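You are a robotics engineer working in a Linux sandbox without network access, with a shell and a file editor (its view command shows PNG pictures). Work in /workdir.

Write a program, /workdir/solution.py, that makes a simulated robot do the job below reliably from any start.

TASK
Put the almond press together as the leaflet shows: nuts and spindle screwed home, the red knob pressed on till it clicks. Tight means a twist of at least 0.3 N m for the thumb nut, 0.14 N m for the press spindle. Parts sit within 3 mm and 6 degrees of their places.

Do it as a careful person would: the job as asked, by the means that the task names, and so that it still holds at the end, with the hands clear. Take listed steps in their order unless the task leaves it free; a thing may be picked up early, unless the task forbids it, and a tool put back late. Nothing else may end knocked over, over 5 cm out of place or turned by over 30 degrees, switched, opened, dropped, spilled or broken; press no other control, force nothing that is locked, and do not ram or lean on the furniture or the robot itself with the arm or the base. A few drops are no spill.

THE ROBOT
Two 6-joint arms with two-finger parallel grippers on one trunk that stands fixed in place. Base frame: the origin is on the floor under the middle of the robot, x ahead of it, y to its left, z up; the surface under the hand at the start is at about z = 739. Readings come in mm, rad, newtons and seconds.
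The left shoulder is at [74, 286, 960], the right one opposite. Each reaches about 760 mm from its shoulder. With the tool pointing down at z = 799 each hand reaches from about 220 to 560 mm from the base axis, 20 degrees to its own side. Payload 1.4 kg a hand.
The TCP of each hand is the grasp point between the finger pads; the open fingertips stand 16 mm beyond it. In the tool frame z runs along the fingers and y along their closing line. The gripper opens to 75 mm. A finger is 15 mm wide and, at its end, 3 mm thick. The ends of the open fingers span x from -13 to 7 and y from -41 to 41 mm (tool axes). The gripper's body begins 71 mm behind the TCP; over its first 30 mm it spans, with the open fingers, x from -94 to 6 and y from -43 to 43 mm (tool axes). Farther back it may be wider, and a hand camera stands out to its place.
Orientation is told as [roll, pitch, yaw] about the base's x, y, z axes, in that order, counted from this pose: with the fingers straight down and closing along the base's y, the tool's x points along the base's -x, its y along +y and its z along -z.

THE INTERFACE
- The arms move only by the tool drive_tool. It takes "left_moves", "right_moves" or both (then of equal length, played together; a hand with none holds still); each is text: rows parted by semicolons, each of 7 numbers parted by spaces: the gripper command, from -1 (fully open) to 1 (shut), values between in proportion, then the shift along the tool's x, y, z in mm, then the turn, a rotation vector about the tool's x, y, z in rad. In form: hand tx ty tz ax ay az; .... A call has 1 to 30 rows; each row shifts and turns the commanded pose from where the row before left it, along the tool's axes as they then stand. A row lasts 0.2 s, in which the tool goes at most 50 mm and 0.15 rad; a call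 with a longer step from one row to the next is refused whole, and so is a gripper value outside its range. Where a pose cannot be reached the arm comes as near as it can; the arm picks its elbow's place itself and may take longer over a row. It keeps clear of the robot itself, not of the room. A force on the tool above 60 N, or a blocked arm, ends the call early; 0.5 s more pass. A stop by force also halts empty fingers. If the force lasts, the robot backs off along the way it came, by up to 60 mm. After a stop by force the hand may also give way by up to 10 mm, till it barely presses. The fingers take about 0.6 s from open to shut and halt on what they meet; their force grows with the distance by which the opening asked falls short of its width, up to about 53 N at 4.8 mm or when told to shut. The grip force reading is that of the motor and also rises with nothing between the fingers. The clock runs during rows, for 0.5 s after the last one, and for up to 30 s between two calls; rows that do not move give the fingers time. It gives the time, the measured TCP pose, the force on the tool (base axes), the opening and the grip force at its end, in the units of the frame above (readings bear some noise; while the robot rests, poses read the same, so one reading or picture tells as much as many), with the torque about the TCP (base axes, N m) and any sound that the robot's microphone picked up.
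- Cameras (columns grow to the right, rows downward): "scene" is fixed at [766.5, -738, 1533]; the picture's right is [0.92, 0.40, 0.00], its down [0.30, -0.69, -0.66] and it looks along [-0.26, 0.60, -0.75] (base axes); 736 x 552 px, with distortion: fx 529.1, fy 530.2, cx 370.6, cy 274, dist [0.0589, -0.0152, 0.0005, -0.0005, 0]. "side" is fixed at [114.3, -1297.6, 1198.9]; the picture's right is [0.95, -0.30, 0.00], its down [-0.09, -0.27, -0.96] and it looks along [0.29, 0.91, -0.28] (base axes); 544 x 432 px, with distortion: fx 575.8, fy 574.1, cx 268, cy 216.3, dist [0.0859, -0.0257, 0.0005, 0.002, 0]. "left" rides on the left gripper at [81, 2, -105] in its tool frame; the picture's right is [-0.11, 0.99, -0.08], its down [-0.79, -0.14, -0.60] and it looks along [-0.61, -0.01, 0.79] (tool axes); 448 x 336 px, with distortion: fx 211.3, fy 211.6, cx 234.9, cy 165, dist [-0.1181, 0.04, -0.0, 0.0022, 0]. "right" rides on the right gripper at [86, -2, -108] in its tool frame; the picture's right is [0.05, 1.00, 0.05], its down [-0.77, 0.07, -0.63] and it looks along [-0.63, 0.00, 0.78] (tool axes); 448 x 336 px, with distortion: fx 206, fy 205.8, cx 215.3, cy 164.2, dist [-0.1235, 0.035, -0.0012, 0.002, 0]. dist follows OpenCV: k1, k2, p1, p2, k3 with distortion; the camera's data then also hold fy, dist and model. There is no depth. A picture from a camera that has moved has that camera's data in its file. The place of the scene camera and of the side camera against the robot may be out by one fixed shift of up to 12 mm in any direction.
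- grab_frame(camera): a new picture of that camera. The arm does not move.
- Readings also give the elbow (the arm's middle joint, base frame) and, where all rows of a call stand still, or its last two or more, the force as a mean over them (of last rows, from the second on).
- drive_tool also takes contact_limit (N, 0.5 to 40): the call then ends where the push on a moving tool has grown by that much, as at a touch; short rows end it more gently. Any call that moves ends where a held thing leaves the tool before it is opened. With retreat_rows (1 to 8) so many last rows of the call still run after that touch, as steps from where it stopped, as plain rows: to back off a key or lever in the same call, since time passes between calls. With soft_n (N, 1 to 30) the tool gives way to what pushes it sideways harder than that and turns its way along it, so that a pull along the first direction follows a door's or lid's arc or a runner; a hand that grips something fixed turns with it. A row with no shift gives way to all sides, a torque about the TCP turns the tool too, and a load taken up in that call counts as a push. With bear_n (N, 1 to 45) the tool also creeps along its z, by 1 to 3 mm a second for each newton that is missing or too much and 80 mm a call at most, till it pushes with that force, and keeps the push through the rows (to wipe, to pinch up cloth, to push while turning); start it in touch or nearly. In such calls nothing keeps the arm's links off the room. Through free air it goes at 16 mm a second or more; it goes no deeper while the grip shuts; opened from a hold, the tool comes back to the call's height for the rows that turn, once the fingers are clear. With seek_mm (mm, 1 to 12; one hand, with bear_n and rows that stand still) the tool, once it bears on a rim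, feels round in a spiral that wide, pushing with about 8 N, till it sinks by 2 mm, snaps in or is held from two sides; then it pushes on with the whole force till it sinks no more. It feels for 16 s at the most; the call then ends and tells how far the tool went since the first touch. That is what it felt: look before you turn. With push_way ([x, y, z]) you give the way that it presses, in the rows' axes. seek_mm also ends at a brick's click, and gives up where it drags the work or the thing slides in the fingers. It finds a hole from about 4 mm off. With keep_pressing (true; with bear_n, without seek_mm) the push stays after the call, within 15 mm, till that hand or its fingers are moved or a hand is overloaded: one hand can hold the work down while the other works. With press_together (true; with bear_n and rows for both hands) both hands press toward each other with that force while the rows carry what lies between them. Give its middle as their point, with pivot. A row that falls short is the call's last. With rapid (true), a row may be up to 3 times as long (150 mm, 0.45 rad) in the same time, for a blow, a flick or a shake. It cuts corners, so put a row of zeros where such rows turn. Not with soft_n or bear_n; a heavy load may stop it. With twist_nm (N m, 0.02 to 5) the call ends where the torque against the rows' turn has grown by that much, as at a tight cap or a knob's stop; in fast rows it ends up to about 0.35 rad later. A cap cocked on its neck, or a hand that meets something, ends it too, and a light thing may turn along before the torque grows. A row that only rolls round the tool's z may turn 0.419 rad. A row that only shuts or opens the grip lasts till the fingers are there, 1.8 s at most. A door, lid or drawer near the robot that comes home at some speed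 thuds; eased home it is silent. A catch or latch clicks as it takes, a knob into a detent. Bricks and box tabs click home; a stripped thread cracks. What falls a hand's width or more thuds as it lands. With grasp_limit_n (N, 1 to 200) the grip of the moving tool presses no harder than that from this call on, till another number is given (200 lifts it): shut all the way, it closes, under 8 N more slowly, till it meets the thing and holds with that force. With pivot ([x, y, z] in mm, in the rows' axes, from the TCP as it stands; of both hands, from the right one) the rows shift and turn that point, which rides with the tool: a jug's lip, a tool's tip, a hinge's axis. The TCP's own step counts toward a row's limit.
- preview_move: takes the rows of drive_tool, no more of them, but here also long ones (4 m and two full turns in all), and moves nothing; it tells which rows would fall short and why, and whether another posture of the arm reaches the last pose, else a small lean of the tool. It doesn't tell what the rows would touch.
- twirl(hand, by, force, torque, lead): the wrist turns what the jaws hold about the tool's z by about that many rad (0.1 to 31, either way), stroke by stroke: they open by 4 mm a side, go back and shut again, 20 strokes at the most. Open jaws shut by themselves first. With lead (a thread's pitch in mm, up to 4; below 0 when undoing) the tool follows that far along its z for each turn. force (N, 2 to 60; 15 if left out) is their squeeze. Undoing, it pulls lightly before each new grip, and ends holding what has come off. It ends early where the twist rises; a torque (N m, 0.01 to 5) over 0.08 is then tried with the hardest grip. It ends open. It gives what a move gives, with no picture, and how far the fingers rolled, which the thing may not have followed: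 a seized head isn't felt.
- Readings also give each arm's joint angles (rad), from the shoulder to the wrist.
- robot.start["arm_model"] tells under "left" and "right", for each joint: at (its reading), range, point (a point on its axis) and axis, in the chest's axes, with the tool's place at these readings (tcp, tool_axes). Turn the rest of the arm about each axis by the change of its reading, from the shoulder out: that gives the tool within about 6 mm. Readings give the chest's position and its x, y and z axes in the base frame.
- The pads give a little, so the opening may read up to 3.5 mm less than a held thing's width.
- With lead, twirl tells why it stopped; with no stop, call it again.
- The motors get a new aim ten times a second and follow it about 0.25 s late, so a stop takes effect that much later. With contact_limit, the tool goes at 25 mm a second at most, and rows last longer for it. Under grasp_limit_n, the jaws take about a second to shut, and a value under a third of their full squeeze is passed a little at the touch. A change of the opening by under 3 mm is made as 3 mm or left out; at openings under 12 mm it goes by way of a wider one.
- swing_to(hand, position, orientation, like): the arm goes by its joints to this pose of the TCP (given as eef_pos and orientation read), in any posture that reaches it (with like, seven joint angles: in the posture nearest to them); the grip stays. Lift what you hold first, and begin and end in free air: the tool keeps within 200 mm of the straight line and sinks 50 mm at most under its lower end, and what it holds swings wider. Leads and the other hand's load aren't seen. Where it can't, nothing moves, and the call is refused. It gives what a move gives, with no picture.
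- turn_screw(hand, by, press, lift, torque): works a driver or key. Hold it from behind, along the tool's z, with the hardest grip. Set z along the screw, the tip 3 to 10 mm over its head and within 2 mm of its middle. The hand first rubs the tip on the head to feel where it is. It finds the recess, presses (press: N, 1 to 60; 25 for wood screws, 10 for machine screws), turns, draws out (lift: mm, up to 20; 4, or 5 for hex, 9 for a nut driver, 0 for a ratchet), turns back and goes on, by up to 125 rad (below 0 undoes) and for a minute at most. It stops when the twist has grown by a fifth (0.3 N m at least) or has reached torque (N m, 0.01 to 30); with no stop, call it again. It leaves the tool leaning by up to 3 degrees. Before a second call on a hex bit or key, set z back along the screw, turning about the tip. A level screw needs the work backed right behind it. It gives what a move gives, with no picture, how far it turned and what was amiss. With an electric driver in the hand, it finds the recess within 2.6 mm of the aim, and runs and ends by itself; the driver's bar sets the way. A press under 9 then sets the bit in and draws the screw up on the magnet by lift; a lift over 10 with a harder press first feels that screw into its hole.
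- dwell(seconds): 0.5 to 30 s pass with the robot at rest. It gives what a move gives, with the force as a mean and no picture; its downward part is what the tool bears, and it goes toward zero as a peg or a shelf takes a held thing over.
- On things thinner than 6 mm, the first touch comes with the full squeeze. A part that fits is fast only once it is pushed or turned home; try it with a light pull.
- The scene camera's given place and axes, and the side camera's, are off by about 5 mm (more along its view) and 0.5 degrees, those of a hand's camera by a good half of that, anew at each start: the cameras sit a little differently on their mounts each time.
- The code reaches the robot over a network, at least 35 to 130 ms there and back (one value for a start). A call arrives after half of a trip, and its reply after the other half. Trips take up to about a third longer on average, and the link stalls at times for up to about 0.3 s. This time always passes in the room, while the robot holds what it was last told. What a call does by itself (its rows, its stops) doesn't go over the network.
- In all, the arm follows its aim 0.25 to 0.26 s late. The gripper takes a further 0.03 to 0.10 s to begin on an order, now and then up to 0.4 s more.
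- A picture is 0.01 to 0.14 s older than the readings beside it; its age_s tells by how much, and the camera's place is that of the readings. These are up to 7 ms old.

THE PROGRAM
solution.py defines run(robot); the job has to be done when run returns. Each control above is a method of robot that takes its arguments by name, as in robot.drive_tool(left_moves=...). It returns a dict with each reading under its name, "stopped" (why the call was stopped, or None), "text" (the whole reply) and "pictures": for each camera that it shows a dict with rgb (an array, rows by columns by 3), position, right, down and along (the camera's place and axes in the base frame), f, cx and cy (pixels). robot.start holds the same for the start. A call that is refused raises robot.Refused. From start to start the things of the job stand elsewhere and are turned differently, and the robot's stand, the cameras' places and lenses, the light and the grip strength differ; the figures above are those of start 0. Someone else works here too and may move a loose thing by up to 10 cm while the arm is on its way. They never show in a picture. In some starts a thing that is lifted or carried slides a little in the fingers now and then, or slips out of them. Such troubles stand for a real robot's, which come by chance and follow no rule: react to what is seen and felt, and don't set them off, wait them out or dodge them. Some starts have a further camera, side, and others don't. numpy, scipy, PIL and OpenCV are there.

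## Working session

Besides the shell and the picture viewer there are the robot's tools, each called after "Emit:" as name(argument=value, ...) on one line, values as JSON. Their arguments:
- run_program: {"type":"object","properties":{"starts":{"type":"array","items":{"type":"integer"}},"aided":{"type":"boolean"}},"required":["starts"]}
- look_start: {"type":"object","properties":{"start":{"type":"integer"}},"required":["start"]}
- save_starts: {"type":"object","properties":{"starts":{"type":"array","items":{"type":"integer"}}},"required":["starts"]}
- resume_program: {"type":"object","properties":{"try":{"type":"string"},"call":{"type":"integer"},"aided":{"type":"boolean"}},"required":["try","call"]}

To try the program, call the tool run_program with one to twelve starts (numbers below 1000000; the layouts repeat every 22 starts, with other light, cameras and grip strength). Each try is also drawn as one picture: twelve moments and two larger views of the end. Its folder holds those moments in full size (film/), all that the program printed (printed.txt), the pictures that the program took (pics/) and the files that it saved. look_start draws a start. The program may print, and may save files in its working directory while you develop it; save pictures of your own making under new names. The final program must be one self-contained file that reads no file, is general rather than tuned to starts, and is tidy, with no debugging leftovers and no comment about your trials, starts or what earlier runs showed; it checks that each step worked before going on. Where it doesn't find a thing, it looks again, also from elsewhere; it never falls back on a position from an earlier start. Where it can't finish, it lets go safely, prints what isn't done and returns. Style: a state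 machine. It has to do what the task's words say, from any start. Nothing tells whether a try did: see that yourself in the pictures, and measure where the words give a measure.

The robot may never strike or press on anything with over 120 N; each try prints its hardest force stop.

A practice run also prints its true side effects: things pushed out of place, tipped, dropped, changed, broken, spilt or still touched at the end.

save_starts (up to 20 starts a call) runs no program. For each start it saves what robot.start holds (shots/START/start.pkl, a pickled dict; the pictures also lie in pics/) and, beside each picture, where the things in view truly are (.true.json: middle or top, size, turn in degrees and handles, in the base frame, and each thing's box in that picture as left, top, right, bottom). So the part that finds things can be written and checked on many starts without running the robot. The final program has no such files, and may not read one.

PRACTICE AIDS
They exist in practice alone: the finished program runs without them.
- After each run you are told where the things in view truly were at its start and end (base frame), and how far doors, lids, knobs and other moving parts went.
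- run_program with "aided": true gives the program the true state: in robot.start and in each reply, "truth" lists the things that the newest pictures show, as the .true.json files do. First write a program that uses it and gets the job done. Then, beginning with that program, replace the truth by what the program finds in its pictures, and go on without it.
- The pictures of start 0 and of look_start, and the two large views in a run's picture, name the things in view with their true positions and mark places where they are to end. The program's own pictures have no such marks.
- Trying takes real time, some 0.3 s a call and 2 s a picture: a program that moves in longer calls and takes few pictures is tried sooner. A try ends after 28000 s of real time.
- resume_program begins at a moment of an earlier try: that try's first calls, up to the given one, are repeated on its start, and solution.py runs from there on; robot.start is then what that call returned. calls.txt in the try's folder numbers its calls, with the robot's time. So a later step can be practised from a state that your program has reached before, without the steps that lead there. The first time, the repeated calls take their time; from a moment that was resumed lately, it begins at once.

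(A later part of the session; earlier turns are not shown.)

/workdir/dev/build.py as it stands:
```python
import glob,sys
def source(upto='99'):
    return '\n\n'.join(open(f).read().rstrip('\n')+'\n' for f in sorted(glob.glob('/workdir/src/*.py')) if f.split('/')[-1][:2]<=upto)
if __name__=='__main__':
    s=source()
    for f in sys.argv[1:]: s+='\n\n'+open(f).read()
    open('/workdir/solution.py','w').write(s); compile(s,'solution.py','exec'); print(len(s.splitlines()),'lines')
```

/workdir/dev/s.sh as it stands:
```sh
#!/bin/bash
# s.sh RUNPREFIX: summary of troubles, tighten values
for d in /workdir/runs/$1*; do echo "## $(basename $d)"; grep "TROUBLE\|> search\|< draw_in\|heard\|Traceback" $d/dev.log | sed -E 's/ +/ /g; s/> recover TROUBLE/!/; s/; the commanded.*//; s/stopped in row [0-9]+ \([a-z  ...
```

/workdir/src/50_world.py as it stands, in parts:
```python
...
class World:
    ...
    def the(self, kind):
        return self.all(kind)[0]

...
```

```bash
cd /workdir; dev/s.sh 052 | head -30; cat /tmp/plan.txt; pgrep -fa t_plan | head -2 | cut -c1-80
```

```text
## 052_start176
357 > search cap|363 < draw_in want [ 620.6 -518.6]|372 ! the right arm stopped: the held thing left the tool|377 > search cap|924 > search spindle|1077 [drive_tool] heard: snap|
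T 0.56 left 0.7; T 0.52 left 0.3; T 0.62 left -0.3; pecks: cap:1 tube:1 tube:1 yoke:1 nut:1 nut:1 spindle:1 knob:1
166 11 16s [361. 256.] ~str ~pan Dl34 spiR>
168 11 21s [374. 372.] ~cup ~str ~pan ~kno Dl34 nut> spi>
330 11 13s [ 349. -113.] ~cup Dl34 spi>
331 11 4s [ 446. -223.] Dr34
332 11 10s [ 364. -105.] Dr34 spi>
333 11 13s [369. 128.] ~pan ~nut Dl34 Dl34 yokR
334 11 17s [363. 158.] ~sie ~bas Dl34 spi>
335 11 10s [ 350. -132.] ~yok ~nut Dr34
336 11 10s [ 382. -138.] Dr34 spi>
337 11 13s [ 368. -161.] ~nut Dl34 spi> knoR
338 11 12s [433. 170.] ~pan ~spi Dl34
339 11 14s [367. 193.] ~bas Dr34 yok>
340 11 14s [355. 145.] ~cup Dl34 spi>
341 11 12s [ 370. -143.] ~cup Dr34 pan>
342 11 21s [369. 255.] ~str ~pan Dl34 str> yok> spi>
343 11 15s [328. 114.] ~cup ~cap ~yok ~nut Dl34
344 11 24s [375. 392.] ~cup ~str ~pan ~kno Dl34 sie> nut> spi>
345 11 21s [342. 218.] ~cup ~pan ~nut ~nut Dl34 pan> yokRR
346 11 26s [ 366. -163.] ~cup ~ram ~yok Dr34 str> pan> spi>
347 11 23s [367. 284.] ~cup ~pan ~nut Dl34 yokRR spi> kno>
348 11 10s [296. -54.] ~str Dl34
349 11 22s [339. 399.] ~pan ~sie ~ram Dl34 nut> spiR>
350 11 10s [ 344. -120.] Dl34 spi>
351 11 8s [ 428. -209.] spi>
166 12 15s [363. 258.] ~str ~pan Dl34 spi>
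168 12 21s [369. 371.] ~cup ~str ~pan ~kno Dl34 nut> spi>
330 12 14s [ 346. -113.] ~cup Dl34 capR spi>
331 12 4s [ 443. -217.] Dr34
332 12 14s [ 380. -109.] Dr34 pan> spi>
333 12 13s [377. 136.] ~pan ~nut Dl34 Dl34 yokR
334 12 17s [362. 156.] ~sie ~bas Dl34 spi>
335 12 10s [ 350. -138.] ~yok ~nut Dr34
336 12 5s [ 379. -138.] Dr34
337 12 13s [ 357. -142.] ~nut Dl34 spi> knoR
338 12 12s [437. 157.] ~pan ~spi Dl34
339 12 13s [348. 175.] ~bas Dr34 yok>
340 12 12s [362. 142.] ~cup Dl34 spi>
341 12 12s [ 365. -132.] ~cup Dr34 pan>
342 12 21s [356. 242.] ~str ~pan Dl34 str> spiR>
343 12 14s [319. 113.] ~cup ~cap ~yok ~nut Dl34
344 12 24s [383. 383.] ~cup ~str ~pan ~kno Dl34 sie> nut> spi>
345 12 17s [360. 225.] ~cup ~pan ~nut ~nut Dl34 yokR
346 12 23s [ 355. -175.] ~cup ~ram ~yok Dr34 str> spi>
347 12 19s [362. 281.] ~cup ~pan ~nut Dl34 yokRR spi>
348 12 10s [308. -61.] ~str Dl34
349 12 21s [345. 388.] ~pan ~sie ~ram Dl34 nut> spiR>
350 12 10s [ 349. -127.] Dl34 spi>
351 12 8s [ 428. -209.] spi>
```

```bash
cd /workdir && python3 dev/build.py && python3 dev/lint.py; cp solution.py cache/solution_053.py
```

```text
2758 lines
unused local edges eye
2758 lines; over 120: 0 over 125: 0 over 130: 0 max 120
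```

Emit:
run_program(starts=[180,181,182,183,184,185])

```text
start 180: the program crashed; ended at 950 s after 564 calls; force stops 0; side effects: none; picture: runs/053_start180/film.png
truly, at the start (base frame, mm): press base middle [508.0, 49.0, 836.0], turned -89.0 degrees; catch cup middle [565.0, 258.0, 756.0], turned 115.0 degrees; cup strainer middle [285.0, 363.0, 750.0], turned -156.0 degrees; drip pan middle [522.0, 390.0, 749.0], turned -87.0 degrees; sieve plate middle [332.0, 118.0, 747.0], turned 99.0 degrees; pulp basket middle [417.0, 273.0, 766.0], turned -117.0 degrees; press ram middle [433.0, 511.0, 770.0], turned 76.0 degrees; thrust cap middle [440.0, -295.0, 744.0], turned 170.0 degrees; press yoke middle [351.0, -349.0, 747.0], turned 155.0 degrees; spacer tube middle [445.0, -136.0, 792.0], turned 146.0 degrees; spacer tube middle [478.0, -188.0, 792.0], turned 117.0 degrees; press spindle middle [685.0, -137.0, 748.0], turned -73.0 degrees; press knob middle [262.0, -38.0, 745.0], turned -22.0 degrees; thumb nut middle [346.0, -242.0, 745.0], turned 110.0 degrees; thumb nut middle [396.0, -95.0, 745.0], turned -117.0 degrees; spindle holder middle [478.0, -188.0, 752.0], turned -58.0 degrees
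truly, at the end (base frame, mm): press base middle [379.0, 154.0, 836.0], turned -109.0 degrees; catch cup middle [323.0, 174.0, 776.0], turned 95.0 degrees; cup strainer middle [322.0, 174.0, 792.0], turned 105.0 degrees; drip pan middle [390.0, 150.0, 820.0], turned -108.0 degrees; sieve plate middle [409.0, 143.0, 822.0], turned 90.0 degrees; pulp basket middle [409.0, 145.0, 845.0], turned -119.0 degrees; press ram middle [410.0, 144.0, 849.0], turned 27.0 degrees; thrust cap middle [418.0, 162.0, 844.0], turned 149.0 degrees; press yoke middle [351.0, -349.0, 747.0], turned 155.0 degrees; spacer tube middle [445.0, -136.0, 792.0], turned 146.0 degrees; spacer tube middle [478.0, -188.0, 792.0], turned 117.0 degrees; press spindle middle [685.0, -137.0, 748.0], turned -73.0 degrees; press knob middle [262.0, -38.0, 745.0], turned -22.0 degrees; thumb nut middle [346.0, -242.0, 745.0], turned 110.0 degrees; thumb nut middle [396.0, -95.0, 745.0], turned -117.0 degrees; spindle holder middle [478.0, -188.0, 752.0], turned -58.0 degrees
Traceback (most recent call last):
  File "solution.py", line 2758, in run
    job.step()
    ~~~~~~~~^^
  File "solution.py", line 2586, in step
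    self.state = self.state() if self.patience > 0 else self.stand_back()
                 ~~~~~~~~~~^^
  File "solution.py", line 2658, in take
    if not pick(self.plan, self.thing):
           ~~~~^^^^^^^^^^^^^^^^^^^^^^^
  File "solution.py", line 1950, in pick
    search(world, thing)
    ~~~~~~^^^^^^^^^^^^^^
  File "solution.py", line 1710, in search
    make_way(arm)
    ~~~~~~~~^^^^^
  File "solution.py", line 1262, in make_way
    tuck(arm.world.other(arm))
    ~~~~^^^^^^^^^^^^^^^^^^^^^^
  File "solution.py", line 1256, in tuck
    travel(arm, goal)
    ~~~~~~^^^^^^^^^^^
  File "solution.py", line 1239, in travel
    path = route(arm, goal)
  File "solution.py", line 1213, in route
    space, start, rng = Space(arm), arm.q, arm.world.rng
                        ~~~~~^^^^^
  File "solution.py", line 1159, in __init__
    things = [thing.body() for thing in world.known() if thing not in but and thing is not arm.held]
                                        ~~~~~~~~~~~^^
  File "solution.py", line 1070, in known
    return [thing for thing in self.things if thing.found and (not thing.seat or thing.parent.found)]
                                                                                 ^^^^^^^^^^^^^^^^^^
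AttributeError: 'Frame' object has no attribute 'found'

start 181: the program ran to its end; ended at 1972 s after 971 calls; force stops 0; side effects: none; picture: runs/053_start181/film.png
truly, at the start (base frame, mm): press base middle [502.0, -216.0, 833.0], turned 64.0 degrees; catch cup middle [441.0, 117.0, 753.0], turned 74.0 degrees; cup strainer middle [387.0, -603.0, 747.0], turned -143.0 degrees; drip pan middle [607.0, -15.0, 746.0], turned 62.0 degrees; sieve plate middle [703.0, -413.0, 745.0], turned -81.0 degrees; pulp basket middle [635.0, 140.0, 763.0], turned -16.0 degrees; press ram middle [543.0, 138.0, 767.0], turned 159.0 degrees; thrust cap middle [451.0, -591.0, 742.0], turned 0.0 degrees; press yoke middle [322.0, -302.0, 745.0], turned -94.0 degrees; spacer tube middle [443.0, -391.0, 789.0], turned 45.0 degrees; spacer tube middle [437.0, -452.0, 789.0], turned 133.0 degrees; press spindle middle [215.0, -466.0, 746.0], turned 157.0 degrees; press knob middle [492.0, 363.0, 743.0], turned 162.0 degrees; thumb nut middle [177.0, -568.0, 743.0], turned -132.0 degrees; thumb nut middle [376.0, -44.0, 743.0], turned -35.0 degrees; spindle holder middle [437.0, -452.0, 749.0], turned -95.0 degrees
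truly, at the end (base frame, mm): press base middle [358.0, -122.0, 833.0], turned 78.0 degrees; catch cup middle [416.0, -135.0, 774.0], turned 82.0 degrees; cup strainer middle [414.0, -135.0, 789.0], turned -115.0 degrees; drip pan middle [343.0, -119.0, 817.0], turned 77.0 degrees; sieve plate middle [325.0, -115.0, 819.0], turned -123.0 degrees; pulp basket middle [324.0, -114.0, 842.0], turned -57.0 degrees; press ram middle [324.0, -115.0, 846.0], turned 117.0 degrees; thrust cap middle [325.0, -115.0, 876.0], turned 98.0 degrees; press yoke middle [326.0, -114.0, 913.0], turned 78.0 degrees; spacer tube middle [342.0, -43.0, 854.0], turned 99.0 degrees; spacer tube middle [311.0, -186.0, 854.0], turned 165.0 degrees; press spindle middle [326.0, -114.0, 924.0], turned -77.0 degrees; press knob middle [326.0, -114.0, 960.0], turned 89.0 degrees; thumb nut middle [311.0, -186.0, 925.0], turned 144.0 degrees; thumb nut middle [341.0, -43.0, 925.0], turned 170.0 degrees; spindle holder middle [437.0, -451.0, 749.0], turned -95.0 degrees

start 182: the program ran to its end; ended at 1885 s after 1020 calls; force stops 0; side effects: none; picture: runs/053_start182/film.png
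truly, at the start (base frame, mm): press base middle [478.0, -173.0, 841.0], turned 127.0 degrees; catch cup middle [481.0, 237.0, 758.0], turned -57.0 degrees; cup strainer middle [565.0, 2.0, 752.0], turned 59.0 degrees; drip pan middle [332.0, 109.0, 751.0], turned 13.0 degrees; sieve plate middle [325.0, 290.0, 749.0], turned -169.0 degrees; pulp basket middle [482.0, 110.0, 768.0], turned -165.0 degrees; press ram middle [620.0, 137.0, 772.0], turned -65.0 degrees; thrust cap middle [392.0, -374.0, 746.0], turned -10.0 degrees; press yoke middle [464.0, -473.0, 749.0], turned 101.0 degrees; spacer tube middle [586.0, -366.0, 795.0], turned 20.0 degrees; spacer tube middle [588.0, -430.0, 795.0], turned 163.0 degrees; press spindle middle [364.0, -485.0, 750.0], turned -67.0 degrees; press knob middle [660.0, -296.0, 747.0], turned -90.0 degrees; thumb nut middle [379.0, -530.0, 747.0], turned 102.0 degrees; thumb nut middle [302.0, -390.0, 747.0], turned -47.0 degrees; spindle holder middle [588.0, -430.0, 754.0], turned -89.0 degrees
truly, at the end (base frame, mm): press base middle [369.0, -132.0, 841.0], turned 148.0 degrees; catch cup middle [402.0, -81.0, 779.0], turned -40.0 degrees; cup strainer middle [402.0, -80.0, 795.0], turned 57.0 degrees; drip pan middle [361.0, -144.0, 824.0], turned 148.0 degrees; sieve plate middle [349.0, -160.0, 827.0], turned 170.0 degrees; pulp basket middle [349.0, -160.0, 851.0], turned 172.0 degrees; press ram middle [349.0, -160.0, 855.0], turned -87.0 degrees; thrust cap middle [349.0, -161.0, 886.0], turned 28.0 degrees; press yoke middle [350.0, -161.0, 926.0], turned 148.0 degrees; spacer tube middle [286.0, -120.0, 864.0], turned 65.0 degrees; spacer tube middle [416.0, -202.0, 864.0], turned 179.0 degrees; press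 spindle middle [350.0, -161.0, 937.0], turned -100.0 degrees; press knob middle [350.0, -161.0, 975.0], turned -73.0 degrees; thumb nut middle [415.0, -202.0, 938.0], turned 13.0 degrees; thumb nut middle [285.0, -121.0, 938.0], turned -128.0 degrees

start 183: the program ran to its end; ended at 1980 s after 1042 calls; force stops 0; side effects: none; picture: runs/053_start183/film.png
truly, at the start (base frame, mm): press base middle [422.0, -145.0, 843.0], turned -152.0 degrees; catch cup middle [316.0, 21.0, 758.0], turned 145.0 degrees; cup strainer middle [301.0, 95.0, 752.0], turned 62.0 degrees; drip pan middle [461.0, 81.0, 751.0], turned -180.0 degrees; sieve plate middle [235.0, 239.0, 750.0], turned -132.0 degrees; pulp basket middle [585.0, 23.0, 769.0], turned -44.0 degrees; press ram middle [426.0, 276.0, 773.0], turned -153.0 degrees; thrust cap middle [412.0, -545.0, 746.0], turned 127.0 degrees; press yoke middle [392.0, -416.0, 750.0], turned -154.0 degrees; spacer tube middle [596.0, -303.0, 797.0], turned -83.0 degrees; spacer tube middle [585.0, -367.0, 797.0], turned 131.0 degrees; press spindle middle [709.0, -237.0, 751.0], turned 53.0 degrees; press knob middle [763.0, -310.0, 747.0], turned 25.0 degrees; thumb nut middle [265.0, -177.0, 748.0], turned -162.0 degrees; thumb nut middle [303.0, -346.0, 748.0], turned -73.0 degrees; spindle holder middle [585.0, -367.0, 754.0], turned -100.0 degrees
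truly, at the end (base frame, mm): press base middle [368.0, -151.0, 843.0], turned -147.0 degrees; catch cup middle [335.0, -99.0, 780.0], turned 138.0 degrees; cup strainer middle [334.0, -100.0, 796.0], turned 53.0 degrees; drip pan middle [376.0, -164.0, 826.0], turned -147.0 degrees; sieve plate middle [387.0, -181.0, 828.0], turned -109.0 degrees; pulp basket middle [387.0, -180.0, 853.0], turned -98.0 degrees; press ram middle [386.0, -180.0, 857.0], turned 149.0 degrees; thrust cap middle [387.0, -180.0, 889.0], turned -170.0 degrees; press yoke middle [387.0, -180.0, 929.0], turned -147.0 degrees; spacer tube middle [322.0, -222.0, 866.0], turned -69.0 degrees; spacer tube middle [452.0, -138.0, 866.0], turned 145.0 degrees; press spindle middle [387.0, -180.0, 940.0], turned -144.0 degrees; press knob middle [387.0, -180.0, 978.0], turned 97.0 degrees; thumb nut middle [452.0, -138.0, 941.0], turned 18.0 degrees; thumb nut middle [321.0, -222.0, 941.0], turned -161.0 degrees; spindle holder middle [583.0, -366.0, 754.0], turned -100.0 degrees

start 184: the program ran to its end; ended at 2533 s after 1382 calls; force stops 0; side effects: none; picture: runs/053_start184/film.png
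truly, at the start (base frame, mm): press base middle [620.0, 189.0, 833.0], turned 90.0 degrees; catch cup middle [477.0, 330.0, 751.0], turned 51.0 degrees; cup strainer middle [176.0, 527.0, 745.0], turned -36.0 degrees; drip pan middle [387.0, 190.0, 744.0], turned -51.0 degrees; sieve plate middle [372.0, -44.0, 742.0], turned -152.0 degrees; pulp basket middle [407.0, 592.0, 761.0], turned 108.0 degrees; press ram middle [428.0, 452.0, 765.0], turned -6.0 degrees; thrust cap middle [376.0, -174.0, 739.0], turned -179.0 degrees; press yoke middle [503.0, -145.0, 742.0], turned 124.0 degrees; spacer tube middle [579.0, 3.0, 788.0], turned 140.0 degrees; spacer tube middle [593.0, -58.0, 788.0], turned 139.0 degrees; press spindle middle [468.0, 25.0, 743.0], turned -134.0 degrees; press knob middle [416.0, -246.0, 740.0], turned -3.0 degrees; thumb nut middle [411.0, 21.0, 741.0], turned -141.0 degrees; thumb nut middle [277.0, 531.0, 741.0], turned -37.0 degrees; almond press leaflet middle [621.0, 543.0, 873.0], turned -78.0 degrees
truly, at the end (base frame, mm): press base middle [429.0, 179.0, 833.0], turned 89.0 degrees; catch cup middle [491.0, 176.0, 772.0], turned 30.0 degrees; cup strainer middle [490.0, 177.0, 788.0], turned -87.0 degrees; drip pan middle [415.0, 179.0, 816.0], turned 87.0 degrees; sieve plate middle [395.0, 179.0, 819.0], turned -136.0 degrees; pulp basket middle [394.0, 180.0, 843.0], turned 18.0 degrees; press ram middle [394.0, 180.0, 846.0], turned -47.0 degrees; thrust cap middle [394.0, 180.0, 877.0], turned -140.0 degrees; press yoke middle [396.0, 179.0, 917.0], turned 88.0 degrees; spacer tube middle [398.0, 255.0, 856.0], turned 155.0 degrees; spacer tube middle [394.0, 104.0, 856.0], turned 164.0 degrees; press spindle middle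 [396.0, 179.0, 927.0], turned -73.0 degrees; press knob middle [396.0, 179.0, 965.0], turned 36.0 degrees; thumb nut middle [394.0, 104.0, 928.0], turned -68.0 degrees; thumb nut middle [397.0, 255.0, 928.0], turned -10.0 degrees; almond press leaflet middle [621.0, 543.0, 873.0], turned -78.0 degrees

start 185: the program ran to its end; ended at 2148 s after 1175 calls; force stops 0; side effects: none; picture: runs/053_start185/film.png
truly, at the start (base frame, mm): press base middle [457.0, 120.0, 835.0], turned -24.0 degrees; catch cup middle [671.0, 268.0, 755.0], turned -177.0 degrees; cup strainer middle [578.0, 31.0, 750.0], turned 22.0 degrees; drip pan middle [568.0, 340.0, 749.0], turned 84.0 degrees; sieve plate middle [427.0, 485.0, 747.0], turned -22.0 degrees; pulp basket middle [321.0, 185.0, 765.0], turned 167.0 degrees; press ram middle [418.0, 598.0, 769.0], turned -12.0 degrees; thrust cap middle [274.0, 51.0, 744.0], turned 140.0 degrees; press yoke middle [364.0, -396.0, 747.0], turned -139.0 degrees; spacer tube middle [523.0, -74.0, 791.0], turned -64.0 degrees; spacer tube middle [482.0, -120.0, 791.0], turned 162.0 degrees; press spindle middle [486.0, -265.0, 748.0], turned 23.0 degrees; press knob middle [573.0, -228.0, 745.0], turned 10.0 degrees; thumb nut middle [333.0, -223.0, 745.0], turned 153.0 degrees; thumb nut middle [689.0, 406.0, 745.0], turned -98.0 degrees; spindle holder middle [482.0, -120.0, 751.0], turned -132.0 degrees
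truly, at the end (base frame, mm): press base middle [364.0, 199.0, 835.0], turned -41.0 degrees; catch cup middle [326.0, 156.0, 776.0], turned -128.0 degrees; cup strainer middle [326.0, 157.0, 791.0], turned 51.0 degrees; drip pan middle [373.0, 210.0, 819.0], turned -43.0 degrees; sieve plate middle [385.0, 225.0, 821.0], turned -33.0 degrees; pulp basket middle [386.0, 224.0, 844.0], turned -167.0 degrees; press ram middle [385.0, 224.0, 848.0], turned -43.0 degrees; thrust cap middle [385.0, 225.0, 878.0], turned -170.0 degrees; press yoke middle [384.0, 225.0, 916.0], turned -41.0 degrees; spacer tube middle [441.0, 177.0, 857.0], turned -42.0 degrees; spacer tube middle [330.0, 272.0, 857.0], turned -158.0 degrees; press spindle middle [384.0, 225.0, 927.0], turned -78.0 degrees; press knob middle [384.0, 225.0, 963.0], turned 50.0 degrees; thumb nut middle [441.0, 177.0, 928.0], turned 63.0 degrees; thumb nut middle [329.0, 272.0, 928.0], turned 107.0 degrees
```

```bash
cd /workdir; ls runs/053_start180/pics/*.png | tail -50 | xargs -n1 basename | tr '\n' ' '; cat dev/p.py; grep -n grab_frame runs/053_start180/calls.txt | tail -50 | awk '{printf "%s %s; ", $1, $2}'; cat src/65_looking.py
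```

```text
449_left.png 450_scene.png 451_right.png 462_left.png 463_scene.png 464_right.png 471_left.png 472_scene.png 473_right.png 484_left.png 485_scene.png 486_right.png 496_left.png 497_scene.png 498_right.png 503_left.png 504_scene.png 505_right.png 511_left.png 512_scene.png 513_right.png 519_left.png 520_scene.png 521_right.png 527_left.png 528_scene.png 529_right.png 530_scene.png 534_right.png 539_scene.png 542_right.png 545_right.png 546_scene.png 547_left.png 550_right.png 551_scene.png 552_left.png 559_right.png 560_scene.png 561_left.png 567_right.png 568_scene.png 569_left.png 575_right.png 576_scene.png 577_left.png 586_right.png 587_scene.png 588_left.png 593_left.png """p.py RUN cols scale crop(x0,y0,x1,y1|-) cam n1 n2-n3 ... : montage of raw pictures"""
import sys,glob,cv2; sys.path.insert(0,'/workdir/dev'); from mont import mont
run=glob.glob('/workdir/runs/%s*'%sys.argv[1])[0]; fs=[f for n in sys.argv[6:] for k in (range(int(n.split('-')[0]),int(n.split('-')[-1])+1)) for f in glob.glob('%s/pics/%03d_%s*.png'%(run,k,sys.argv[5].strip('-')))]
c=[0,0,9999,9999] if sys.argv[4]=='-' else list(map(int,sys.argv[4].split(',')))
mont([cv2.imread(f)[c[1]:c[3],c[0]:c[2],::-1].copy() for f in fs],int(sys.argv[2]),'/workdir/v/a.png',float(sys.argv[3]),[f.split('/')[-1][:-4] for f in fs])
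420:420 745.0; 421:421 745.1; 422:422 745.2; 433:433 764.4; 434:434 764.7; 435:435 764.8; 442:442 776.5; 443:443 776.7; 444:444 776.8; 455:455 796.0; 456:456 796.1; 457:457 796.3; 467:467 813.9; 468:468 814.0; 469:469 814.2; 474:474 824.2; 475:475 824.3; 476:476 824.5; 482:482 833.5; 483:483 833.6; 484:484 833.8; 490:490 842.7; 491:491 842.9; 492:492 843.0; 498:498 851.0; 499:499 851.1; 500:500 851.3; 501:501 851.4; 505:505 863.7; 510:510 871.5; 513:513 880.1; 516:516 885.7; 517:517 885.9; 518:518 886.0; 521:521 888.9; 522:522 889.1; 523:523 889.3; 530:530 902.6; 531:531 902.8; 532:532 902.9; 538:538 912.1; 539:539 912.3; 540:540 912.5; 546:546 921.4; 547:547 921.6; 548:548 921.7; 557:557 934.8; 558:558 935.0; 559:559 935.1; 564:564 949.8; # ---------------------------------------------------------------- looking

# Where the left hand stands to see its side of the table: TCP, bearing and tilt. The right hand mirrors it.
TOUR = [((290, 280, 1015), 0.0, 0.05), ((300, 245, 1020), 1.2, 0.1), ((400, 270, 1050), 0.45, 0.4),
        ((390, 190, 1050), -0.35, 0.45), ((270, 150, 1015), -1.1, 0.05)]


def tour(arm, stray=0.0):
    """Views from the hand all over its side of the table, from places that stray by so many rad."""
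    world, mirror, views = arm.world, np.sign(SHOULDER[arm.side][1]), []
    for place, toward, tilt in TOUR:
        q = inverse(arm.side, pose(hand_axes(mirror * toward, tilt), np.multiply(place, [1, mirror, 1])))
        q = q + stray * world.rng.uniform(-1, 1, 6) * [0.5, 0, 0, 0.5, 0, 1]
        q = np.minimum(q, JOINT_HIGH + arm.value[OFFSET] - 0.02)
        if Space(arm).clearance(q[None])[0] > 15:
            travel(arm, q)
            views.append(View(world, arm.side))
    if arm.side == "right":
        travel(arm, tucked(1.15))
    views.append(View(world, "scene"))
    tuck(arm, 0)
    return views


def survey(world, stray=0.0):
    for arm in world.arms.values():
        tuck(arm, 0)
    views = [View(world, camera) for camera in world.fixed]
    for arm in world.arms.values():
        views += tour(arm, stray)
    make_out(world, views)


def vantage(arm, point, things=(), nearest=190.0, unlike=None):
    """Joint angles from which the hand's camera sees a point and some things well, or None.

    `unlike` is the place of another camera whose view this one is to cross.
    """
    world, count = arm.world, 1500
    draw = functools.partial(world.rng.uniform, size=count)
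    toward = bearing(point - SHOULDER[arm.side]) + draw(-1.3, 1.3)
    slant, distance = draw(0.35, 1.3) if things else draw(0.2, 0.85), draw(nearest, nearest + 330)
    sights = hand_axes(toward, slant)[:, :, 2]
    R = hand_axes(toward + draw(-0.45, 0.45), slant - draw(0.2, 0.5))
    q = arm.solve(pose(R, point - distance[:, None] * sights - R @ arm.camera.value[:3, 3]))
    merit = 200 / distance * np.exp(-0.15 * q[:, 4] ** 2 - 0.08 * q[:, 5] ** 2)
    if unlike is not None:
        merit *= 0.3 + abs(np.sin(toward - bearing(point - unlike)))
    order = np.argsort(-np.nan_to_num(merit))
    order = order[roomy(arm, q[order])][:400]
    order = order[Space(arm).clearance(q[order], WIDE_OPEN) > 35][:40:4] if len(order) else order
    if not len(order):
        return None
    screens = [STAND, *(thing.body() for thing in world.known()), *world.other(arm).bodies()]

    def shown(i):
        camera = arm.tool_at(q[i]) @ arm.camera.value
        return np.prod([0.1 + Sighting(thing, arm.lens, camera, screens).outline.shown for thing in things])

    return q[max(order, key=lambda i: merit[i] * shown(i))]


def look_at(arm, point, things=(), **wishes):
    """Brings the hand's camera to bear on a point. False if it cannot."""
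    q = vantage(arm, point, things, **wishes)
    path = None if q is None else route(arm, q)
    if path is not None:
        arm.asked = arm.asked if arm.held else WIDE_OPEN
        arm.follow(path, settle=3)
    return path is not None


def measure(world, cameras, things):
    """Fits things in a new picture of each camera. Gives each thing's best quality."""
    best = dict.fromkeys(things, 0.0)
    for camera in cameras:
        for thing, quality in world.fit(world.picture(camera), things).items():
            best[thing] = max(best[thing], quality)
    return best


def still_there(world, camera, thing):
    """Measures a thing on the table anew, among its neighbours. False if it is not about where it was."""
    picture, turns = world.picture(camera), len(PATCHES[thing.kind][2]) > 1
    world.anchor(picture, but=[thing])
    quality = world.track(picture, thing, [flat(across, 0.015 * across * turns, 0.3) for across in (1.5, 7)])
    return quality is None or quality >= 0.45


def views_of(world, spot, nearest):
    """Two views of a spot on the table that cross each other, from the nearer hand."""
    arm, views = min(world.arms.values(), key=lambda arm: arm.reach(spot)), []
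    make_way(arm)
    for camera in ("scene", arm.side):
        if look_at(arm, spot, nearest=nearest, unlike=world.cameras[camera].T[:3, 3]):
            views.append(View(world, arm.side))
    return views


def scour(world, thing):
    """Looks from near by at a missing thing's last place, and at the spots that were most like it."""
    spots = [spot for spot in (thing.at, *thing.hunches) if world.top.inside(spot) > -25]
    nearest = 520 if missing(world, ("base", "leaflet")) else 330  # so as to stay above whatever is missing
    for _ in range(5):
        if spots and not thing.found:
            views = views_of(world, np.array([*spots[0][:2], world.level]), nearest)
            calibrate(world, views)
            if views and find(world, thing, views, 0.3):
                weed(world, views)
            spots = [spot for spot in spots if norm((spot - spots[0])[:2]) > 80]


def search(world, thing):
    """Looks for a thing that is not where it was: first about that place, then all over the table."""
    last = np.array([*thing.at[:2], world.level])
    thing.put(world.table, thing.T, np.zeros(6))
    for arm in world.arms.values():
        make_way(arm)
    thing.found = False
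    views = [View(world, "scene"), *views_of(world, last, 400)]
    weed(world, views)
    for lost in missing(world):
        find(world, lost, views, 0.3)
    weed(world, views)
    if missing(world):
        survey(world, stray=0.3)


def glance(world):
    """Looks for any loose thing that the fixed camera no longer shows where it was."""
    qualities = world.anchor(world.picture("scene"))
    doubtful = [thing for thing, quality in qualities.items() if quality < 0.28 and thing.parent is world.table]
    if doubtful:
        search(world, doubtful[0])
```

```bash
cd /workdir && sed -n 110,265p src/75_handling.py
```

```text
def carry(arm, target):
    """Takes the held thing to a pose in free air, and sees how it sits in the jaws by now."""
    thing, world = arm.held, arm.world
    travel(arm, arm.through([target @ inv(thing.value)])[0])
    picture = world.picture(arm.side)
    world.anchor(picture, but=[thing])
    world.track(picture, thing, [thing.play(BITE, k * np.array([1, 0.1, 1, 0.01, 0.03, 0.005])) for k in (0.5, 4)])


def set_down(arm, targets):
    """Sets the held thing on the table at one of some poses."""
    thing, world = arm.held, arm.world
    target = inv(world.table.T) @ targets[handiest(arm, targets, 30)]
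    make_way(arm)
    carry(arm, shift(z=30) @ world.table.T @ target)
    target = world.table.T @ target
    arm.move(shift(z=6) @ target @ inv(thing.value), speed=30.0)
    arm.follow(arm.line(shift(z=-3) @ target @ inv(thing.value), 10.0), touching=True)
    thing.put(world.table, pose(target[:3, :3], [*thing.at[:2], target[2, 3]]), flat(1.2, 0.015))
    let_go(arm)
    if not still_there(world, arm.side, thing):
        search(world, thing)


class Fitting:
    """Brings the held part into its seat, watched by both hands' cameras and the fixed one."""

    def __init__(self, arm, seat):
        self.arm, self.world, self.thing, self.seat = arm, arm.world, arm.held, seat
        turns = spins(HOLDS[seat.kind].turns)
        self.turn = turns[handiest(arm, seat.pose() @ turns, seat.depth + 14)]
        self.cameras = [arm.side, "scene"]

    def tool(self, height, aside=(0, 0)):
        """The tool pose that has the part so high above its seat."""
        return shift(*aside) @ self.seat.pose(height) @ self.turn @ inv(self.thing.value)

    def angles(self, height, aside):
        return self.arm.pinpoint(self.tool(height, aside), self.thing.value[:3, 3])

    def height(self):
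        return self.thing.at[2] - self.seat.pose()[2, 3]

    def astray(self):
        return norm((self.thing.at - self.seat.pose()[:3, 3])[:2]) > 7

    def watch(self):
        parts = [thing for thing in self.world.known() if thing.seat or thing.kind == "base" or thing is self.thing]
        return measure(self.world, self.cameras, parts)[self.thing]

    def approach(self):
        arm, helper = self.arm, self.world.other(self.arm)
        carry(arm, self.seat.pose(self.seat.depth + 14) @ self.turn)
        if look_at(helper, self.thing.at, [self.thing, self.seat.host], unlike=arm.camera.T[:3, 3]):
            self.cameras.append(helper.side)
        self.watch()

    def line_up(self, aside):
        """Sets the wrist so that a dip of the shoulder alone leads the part into the seat's mouth."""
        arm = self.arm
        for attempt in range(6):
            mouth = self.angles(self.seat.depth, aside)
            if attempt == 5 or norm((mouth - arm.q)[3:] * [250, 180, 80]) < 0.45:
                return mouth
            arm.turn_joints(np.concatenate([arm.q[:3], mouth[3:]]), 2, settle=4)

    def dip(self, aside, depth):
        """Dips the part so deep into the mouth. Where the shoulder's arc slants, the wrist soon has to help."""
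        arm, mouth = self.arm, self.line_up(aside)
        goal, reach = arm.q, arm.reach(self.thing.at) - 20
        slants = self.thing.at[2] < SHOULDER[arm.side][2] - 0.2 * reach
        goal[1] = mouth[1] + (2.5 if slants else depth) / reach
        arm.turn_joints(goal, 2 + int(abs(goal[1] - arm.q[1]) * reach / 1.6), touching=True)
        if slants:
            arm.turn_joints(self.angles(self.seat.depth - depth, aside), 4, touching=True)

    def enter(self):
        """Pecks at the mouth, looking anew each time and trying ever further round it, till the part goes in."""
        arm, thing, depth = self.arm, self.thing, self.seat.depth
        for attempt in range(12):
            aside = 0.9 * math.sqrt(max(attempt - 1, 0)) * heading(2.4 * attempt)[:2]
            if self.astray():
                withdraw(arm, max(depth + 14 - self.height(), 0))
                arm.move(self.tool(depth + 14, aside), speed=20.0, within=3.0)
            arm.move(self.tool(depth + 4.5, aside), speed=20.0, within=2.0)
            self.watch()
            if not self.astray():
                self.dip(aside, min(depth + 3, 8))
            if self.height() < max(depth - 4, 1.8) and not self.astray():
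                return
            thing.loosen(thing.play(BITE, [0.5, 0.1, 0.5, 0.01, 0.02, 0.003]))
            withdraw(arm, 5)
        raise Trouble(f"the {thing.kind} does not go in")

    def lower(self):
        """Takes the part down to the bottom of its seat, with a small circling where it sticks."""
        arm = self.arm
        arm.follow(arm.line(self.tool(-3), 18.0), touching=True)
        for radius in (2, 3.5, 5):
            if self.height() < 2.5:
                return
            circle = [self.tool(max(self.height() - 8, -3), radius * heading(angle)[:2])
                      for angle in np.linspace(0, 2 * PI, 12)]
            arm.follow(arm.through([arm.T, *circle]), touching=True)
            arm.follow(arm.line(self.tool(-3), 18.0), touching=True)
        if self.astray():
            raise Trouble(f"the {self.thing.kind} has gone down beside its seat")

    def shove(self, place):
        """Brings the part to a place just off the bottom of its seat, pushing along what it sits in."""
        aside, lead = (place - self.seat.pose()[:3, 3])[:2], np.zeros(2)
        for _ in range(5):
            self.arm.turn_joints(self.angles(1.5, aside + lead), 2, settle=3, touching=True)
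            short = (place - self.thing.at)[:2]
            if norm(short) < 0.7:
                return
            lead = np.clip(lead + 0.8 * short, -7, 7)

    def centre(self):
        """Draws the pan under the spindle's axis by the held part, and then sets that part there too."""
        pan, thing = self.world.the("pan"), self.thing
        for attempt in range(3):
            for part in (part for part in map(self.world.the, PAN_PLAY) if part.seat):
                part.loosen(flat(1.5, 0.02))
            self.watch()
            axis, stray = self.seat.base.point(y=AXIS_Y)[:3, 3], self.seat.off_axis(pan)
            if norm(stray) < 1.4 or thing is pan or attempt == 2:
                break
            self.shove(axis - PAN_PLAY[thing.kind] * unit(stray))
        if norm(self.seat.off_axis(thing)) > 0.8:
            self.shove(axis)

    def release(self):
        self.seat.take(self.thing)
        let_go(self.arm)


def watch_press(world, cameras, pushed=1.0):
    """Measures the press as it stands, which a hand may have pushed by about so many mm."""
    base = world.the("base")
    base.loosen(flat(pushed, 0.012 * pushed))
    return measure(world, cameras, [base, *(thing for thing in world.known() if thing.seat)])


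def inspect(world, thing, cameras):
    """Measures a part at its seat, and again from new places unless it plainly sits right. False if it isn't there."""
    if cameras and watch_press(world, cameras)[thing] >= 0.5 and thing.seat.holds(thing):
        return True
    near, far = sorted(world.arms.values(), key=lambda arm: arm.reach(thing.at))
    make_way(near)
    look_at(near, thing.at, [thing])
    look_at(far, thing.at, [thing], unlike=near.camera.T[:3, 3])
    thing.loosen(flat(2.0, 0.05, 2.5, 0.05))
    return watch_press(world, [near.side, far.side, "scene"])[thing] >= 0.3
```

```bash
cd /workdir && ls runs/053_start180/pics/*.png | xargs -n1 basename | awk -F_ '$1>=330 && $1<450' | tr '\n' ' ' | sed 's/.png//g'; python3 dev/p.py 053_start180 6 0.55 - right 380-590
```

```text
331_left 335_left 336_scene 337_right 340_left 341_scene 342_right 348_left 349_scene 350_right 356_left 357_scene 358_right 362_left 363_scene 364_right 373_left 374_scene 375_right 376_scene 383_left 393_scene 396_left 400_left 401_scene 402_right 405_left 406_scene 407_right 417_left 418_scene 419_right 427_left 428_scene 429_right 438_left 439_scene 440_right 449_left 
```

View /workdir/v/a.png

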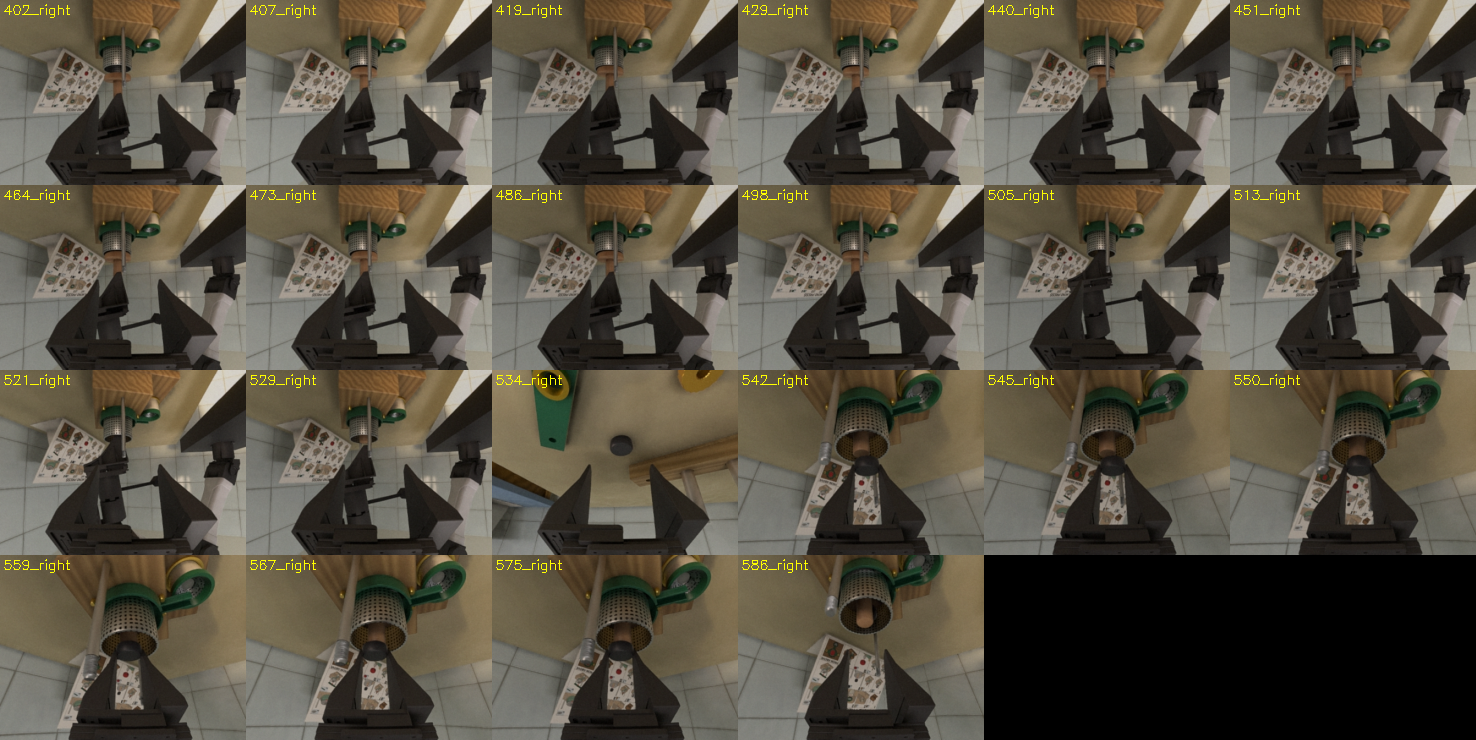

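```bash
cd /workdir && python3 dev/p.py 053_start180 6 2 170,90,290,230 right 545-590; cp v/a.png v/b.png; python3 dev/p.py 053_start180 6 0.55 - left 545-590; cat dev/stop_scour.py.off | head -20; grep -n "stop" dev/x_job.py | cut -c1-200
```

```text
SEEN=set()
def stop_at(job):
    n=len(job.seats); w=job.world
    if job.state.__name__=='glance_round' and n==13 and n not in SEEN:
        SEEN.add(n)
        for k in ('pan','nut','spindle','basket','tube','holder'):
            t=w.the(k); T=t.T
            for a in w.arms.values(): make_way(a)
            t.found=False; t.hunches=[t.at+[25,-20,0]]; t.put(w.table,shift(z=w.level),flat(1)); t0=D.last['t']
            try: scour(w,t)
            except Trouble as e: log('scour trouble',e)
            log('SCOUR',k,t.found,gap(T,t.T)*[1,1,1,57,57,57],'%.0f s'%(D.last['t']-t0))
            if not t.found: t.put(w.table,T,flat(3,0.02)); t.found=True
        search(w,w.the('pan')); log('SEARCHED pan',w.the('pan').found)
    return False
87:            if stop_at(job): break
```

View /workdir/v/b.png

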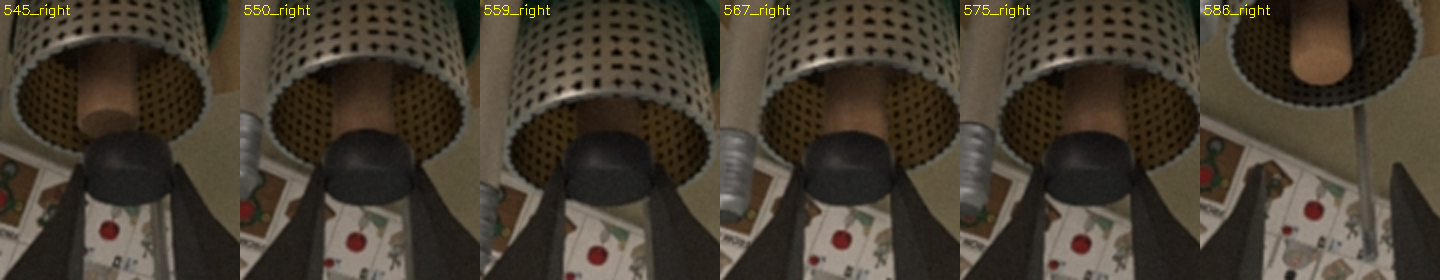

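View /workdir/v/a.png

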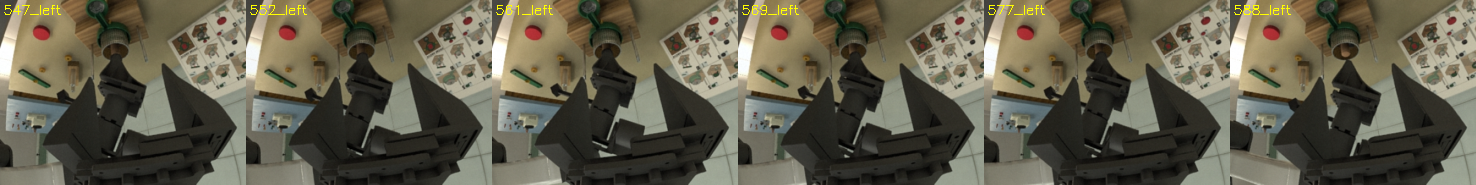

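```bash
cd /workdir && cat > dev/stop.py <<'E'
def stop_at(job):
    return len(job.seats)<=7 or (len(job.seats)==8 and job.state.__name__=='make_room' and job.world.the('cap').seat is not None)
E
sed -n 61,100p dev/x_job.py | cut -c1-330; python3 dev/build.py dev/x_job.py; sed -n 258,290p src/40_arm.py
```

```text
        return r
    g.__name__=name
    if isinstance(owner,dict): owner[name]=g
    else: setattr(owner,name,g)
_picture=World.picture
def picture(s,c):
    p=_picture(s,c); D.pending.append((D.n,p)); return p
World.picture=picture
def force(a): return 'F %s M %s'%(np.array(D.last[a.side+'_ft_force']),D.last[a.side+'_wrist_torque'])
G=globals()
exec(open('/workdir/dev/hooks.py').read())
def run(robot):
    D.f=open('dev.log','w'); D.robot=R=Dev(robot); D.last=robot.start
    if robot.start['t']>0:
        import glob
        vec=lambda k:np.array([float(x) for x in k.split('_')]); me=vec(key(robot.start))
        path=min(glob.glob('/workdir/ck/*.pkl'),key=lambda p:norm((vec(p.split('/')[-1][:-4])-me)*[3,1,1,1,1,1,1]))
        job,D.n,D.truth=Upk(open(path,'rb')).load(); D.lastn=D.n; job.world.read(robot.start); log('RESUME',path,key(robot.start)); refresh(job)
    else: job=Job(R)
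    D.w,D.job=job.world,job
    try:
        while job.state:
            flush(); w=job.world; w.reply={k:v for k,v in w.reply.items() if k!='pictures'}
            path='/workdir/ck/%s.pkl'%key(D.last)
            if D.n and not os.path.exists(path): Pk(open(path,'wb')).dump((job,D.lastn,D.truth))
            log('== %s %s (ck %d) cpu %.0f'%(job.state.__name__,job.thing.kind if job.thing else '',D.lastn,time.process_time()))
            if stop_at(job): break
            job.step()
    except Exception: log(traceback.format_exc()); print(traceback.format_exc()[-300:])
    for c in ('left','right','scene'): job.world.picture(c)
    flush(); log('END')
    for t in job.world.known():
        if t.seat: log(tell(t),'seat off',t.at-t.seat.pose()[:3,3],true_of(t) and true_of(t)['foot_top_z'])
2853 lines

    def turn_joints(self, goal, rows, **options):
        self.follow(np.linspace(self.q, goal, rows + 1)[1:], **options)

    def reach(self, points):
        """Level distance from the shoulder."""
        return norm(np.asarray(points)[..., :2] - self.mount[:2, 3] - SHOULDER[self.side] @ self.mount[:2, :3].T)

    def shut(self, squeeze):
        self.asked, self.slipped = 0.0, False
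        self.send([self.aim] * 3, grasp_limit_n=squeeze)

    def open(self, opening):
        """Opening from a hold may reset the robot's aim."""
        self.asked = min(opening, WIDE_OPEN)
        self.send([self.aim] * 2, grasp_limit_n=HARDEST)
        self.take_over()

    def relax(self):
        """Takes all push off the joints."""
        self.push = np.zeros(6)
        self.send(np.linspace(self.aim, self.motor + self.lead(self.motor, np.zeros(6)), 5)[1:])


def limb(a, b, radius):
    along = unit(b - a)
    return Body([Round(FINGER, radius, 0, norm(b - a))], pose(swing(UP, along), a))
```

Emit:
run_program(starts=[180], aided=true)

```text
start 180: the program ran to its end; ended at 726 s after 411 calls; force stops 0; side effects: none; picture: runs/054_start180/film.png
truly, at the start (base frame, mm): press base middle [508.0, 49.0, 836.0], turned -89.0 degrees; catch cup middle [565.0, 258.0, 756.0], turned 115.0 degrees; cup strainer middle [285.0, 363.0, 750.0], turned -156.0 degrees; drip pan middle [522.0, 390.0, 749.0], turned -87.0 degrees; sieve plate middle [332.0, 118.0, 747.0], turned 99.0 degrees; pulp basket middle [417.0, 273.0, 766.0], turned -117.0 degrees; press ram middle [433.0, 511.0, 770.0], turned 76.0 degrees; thrust cap middle [440.0, -295.0, 744.0], turned 170.0 degrees; press yoke middle [351.0, -349.0, 747.0], turned 155.0 degrees; spacer tube middle [445.0, -136.0, 792.0], turned 146.0 degrees; spacer tube middle [478.0, -188.0, 792.0], turned 117.0 degrees; press spindle middle [685.0, -137.0, 748.0], turned -73.0 degrees; press knob middle [262.0, -38.0, 745.0], turned -22.0 degrees; thumb nut middle [346.0, -242.0, 745.0], turned 110.0 degrees; thumb nut middle [396.0, -95.0, 745.0], turned -117.0 degrees; spindle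 holder middle [478.0, -188.0, 752.0], turned -58.0 degrees
truly, at the end (base frame, mm): press base middle [369.0, 163.0, 836.0], turned -113.0 degrees; catch cup middle [313.0, 186.0, 776.0], turned 88.0 degrees; cup strainer middle [313.0, 187.0, 792.0], turned 111.0 degrees; drip pan middle [381.0, 157.0, 820.0], turned -112.0 degrees; sieve plate middle [399.0, 148.0, 822.0], turned -148.0 degrees; pulp basket middle [399.0, 148.0, 845.0], turned -87.0 degrees; press ram middle [399.0, 149.0, 849.0], turned 22.0 degrees; thrust cap middle [399.0, 150.0, 880.0], turned -133.0 degrees; press yoke middle [351.0, -349.0, 747.0], turned 155.0 degrees; spacer tube middle [445.0, -136.0, 792.0], turned 146.0 degrees; spacer tube middle [478.0, -188.0, 792.0], turned 117.0 degrees; press spindle middle [685.0, -137.0, 748.0], turned -73.0 degrees; press knob middle [262.0, -38.0, 745.0], turned -22.0 degrees; thumb nut middle [346.0, -242.0, 745.0], turned 110.0 degrees; thumb nut middle [396.0, -95.0, 745.0], turned -117.0 degrees; spindle holder middle [478.0, -188.0, 752.0], turned -58.0 degrees
```

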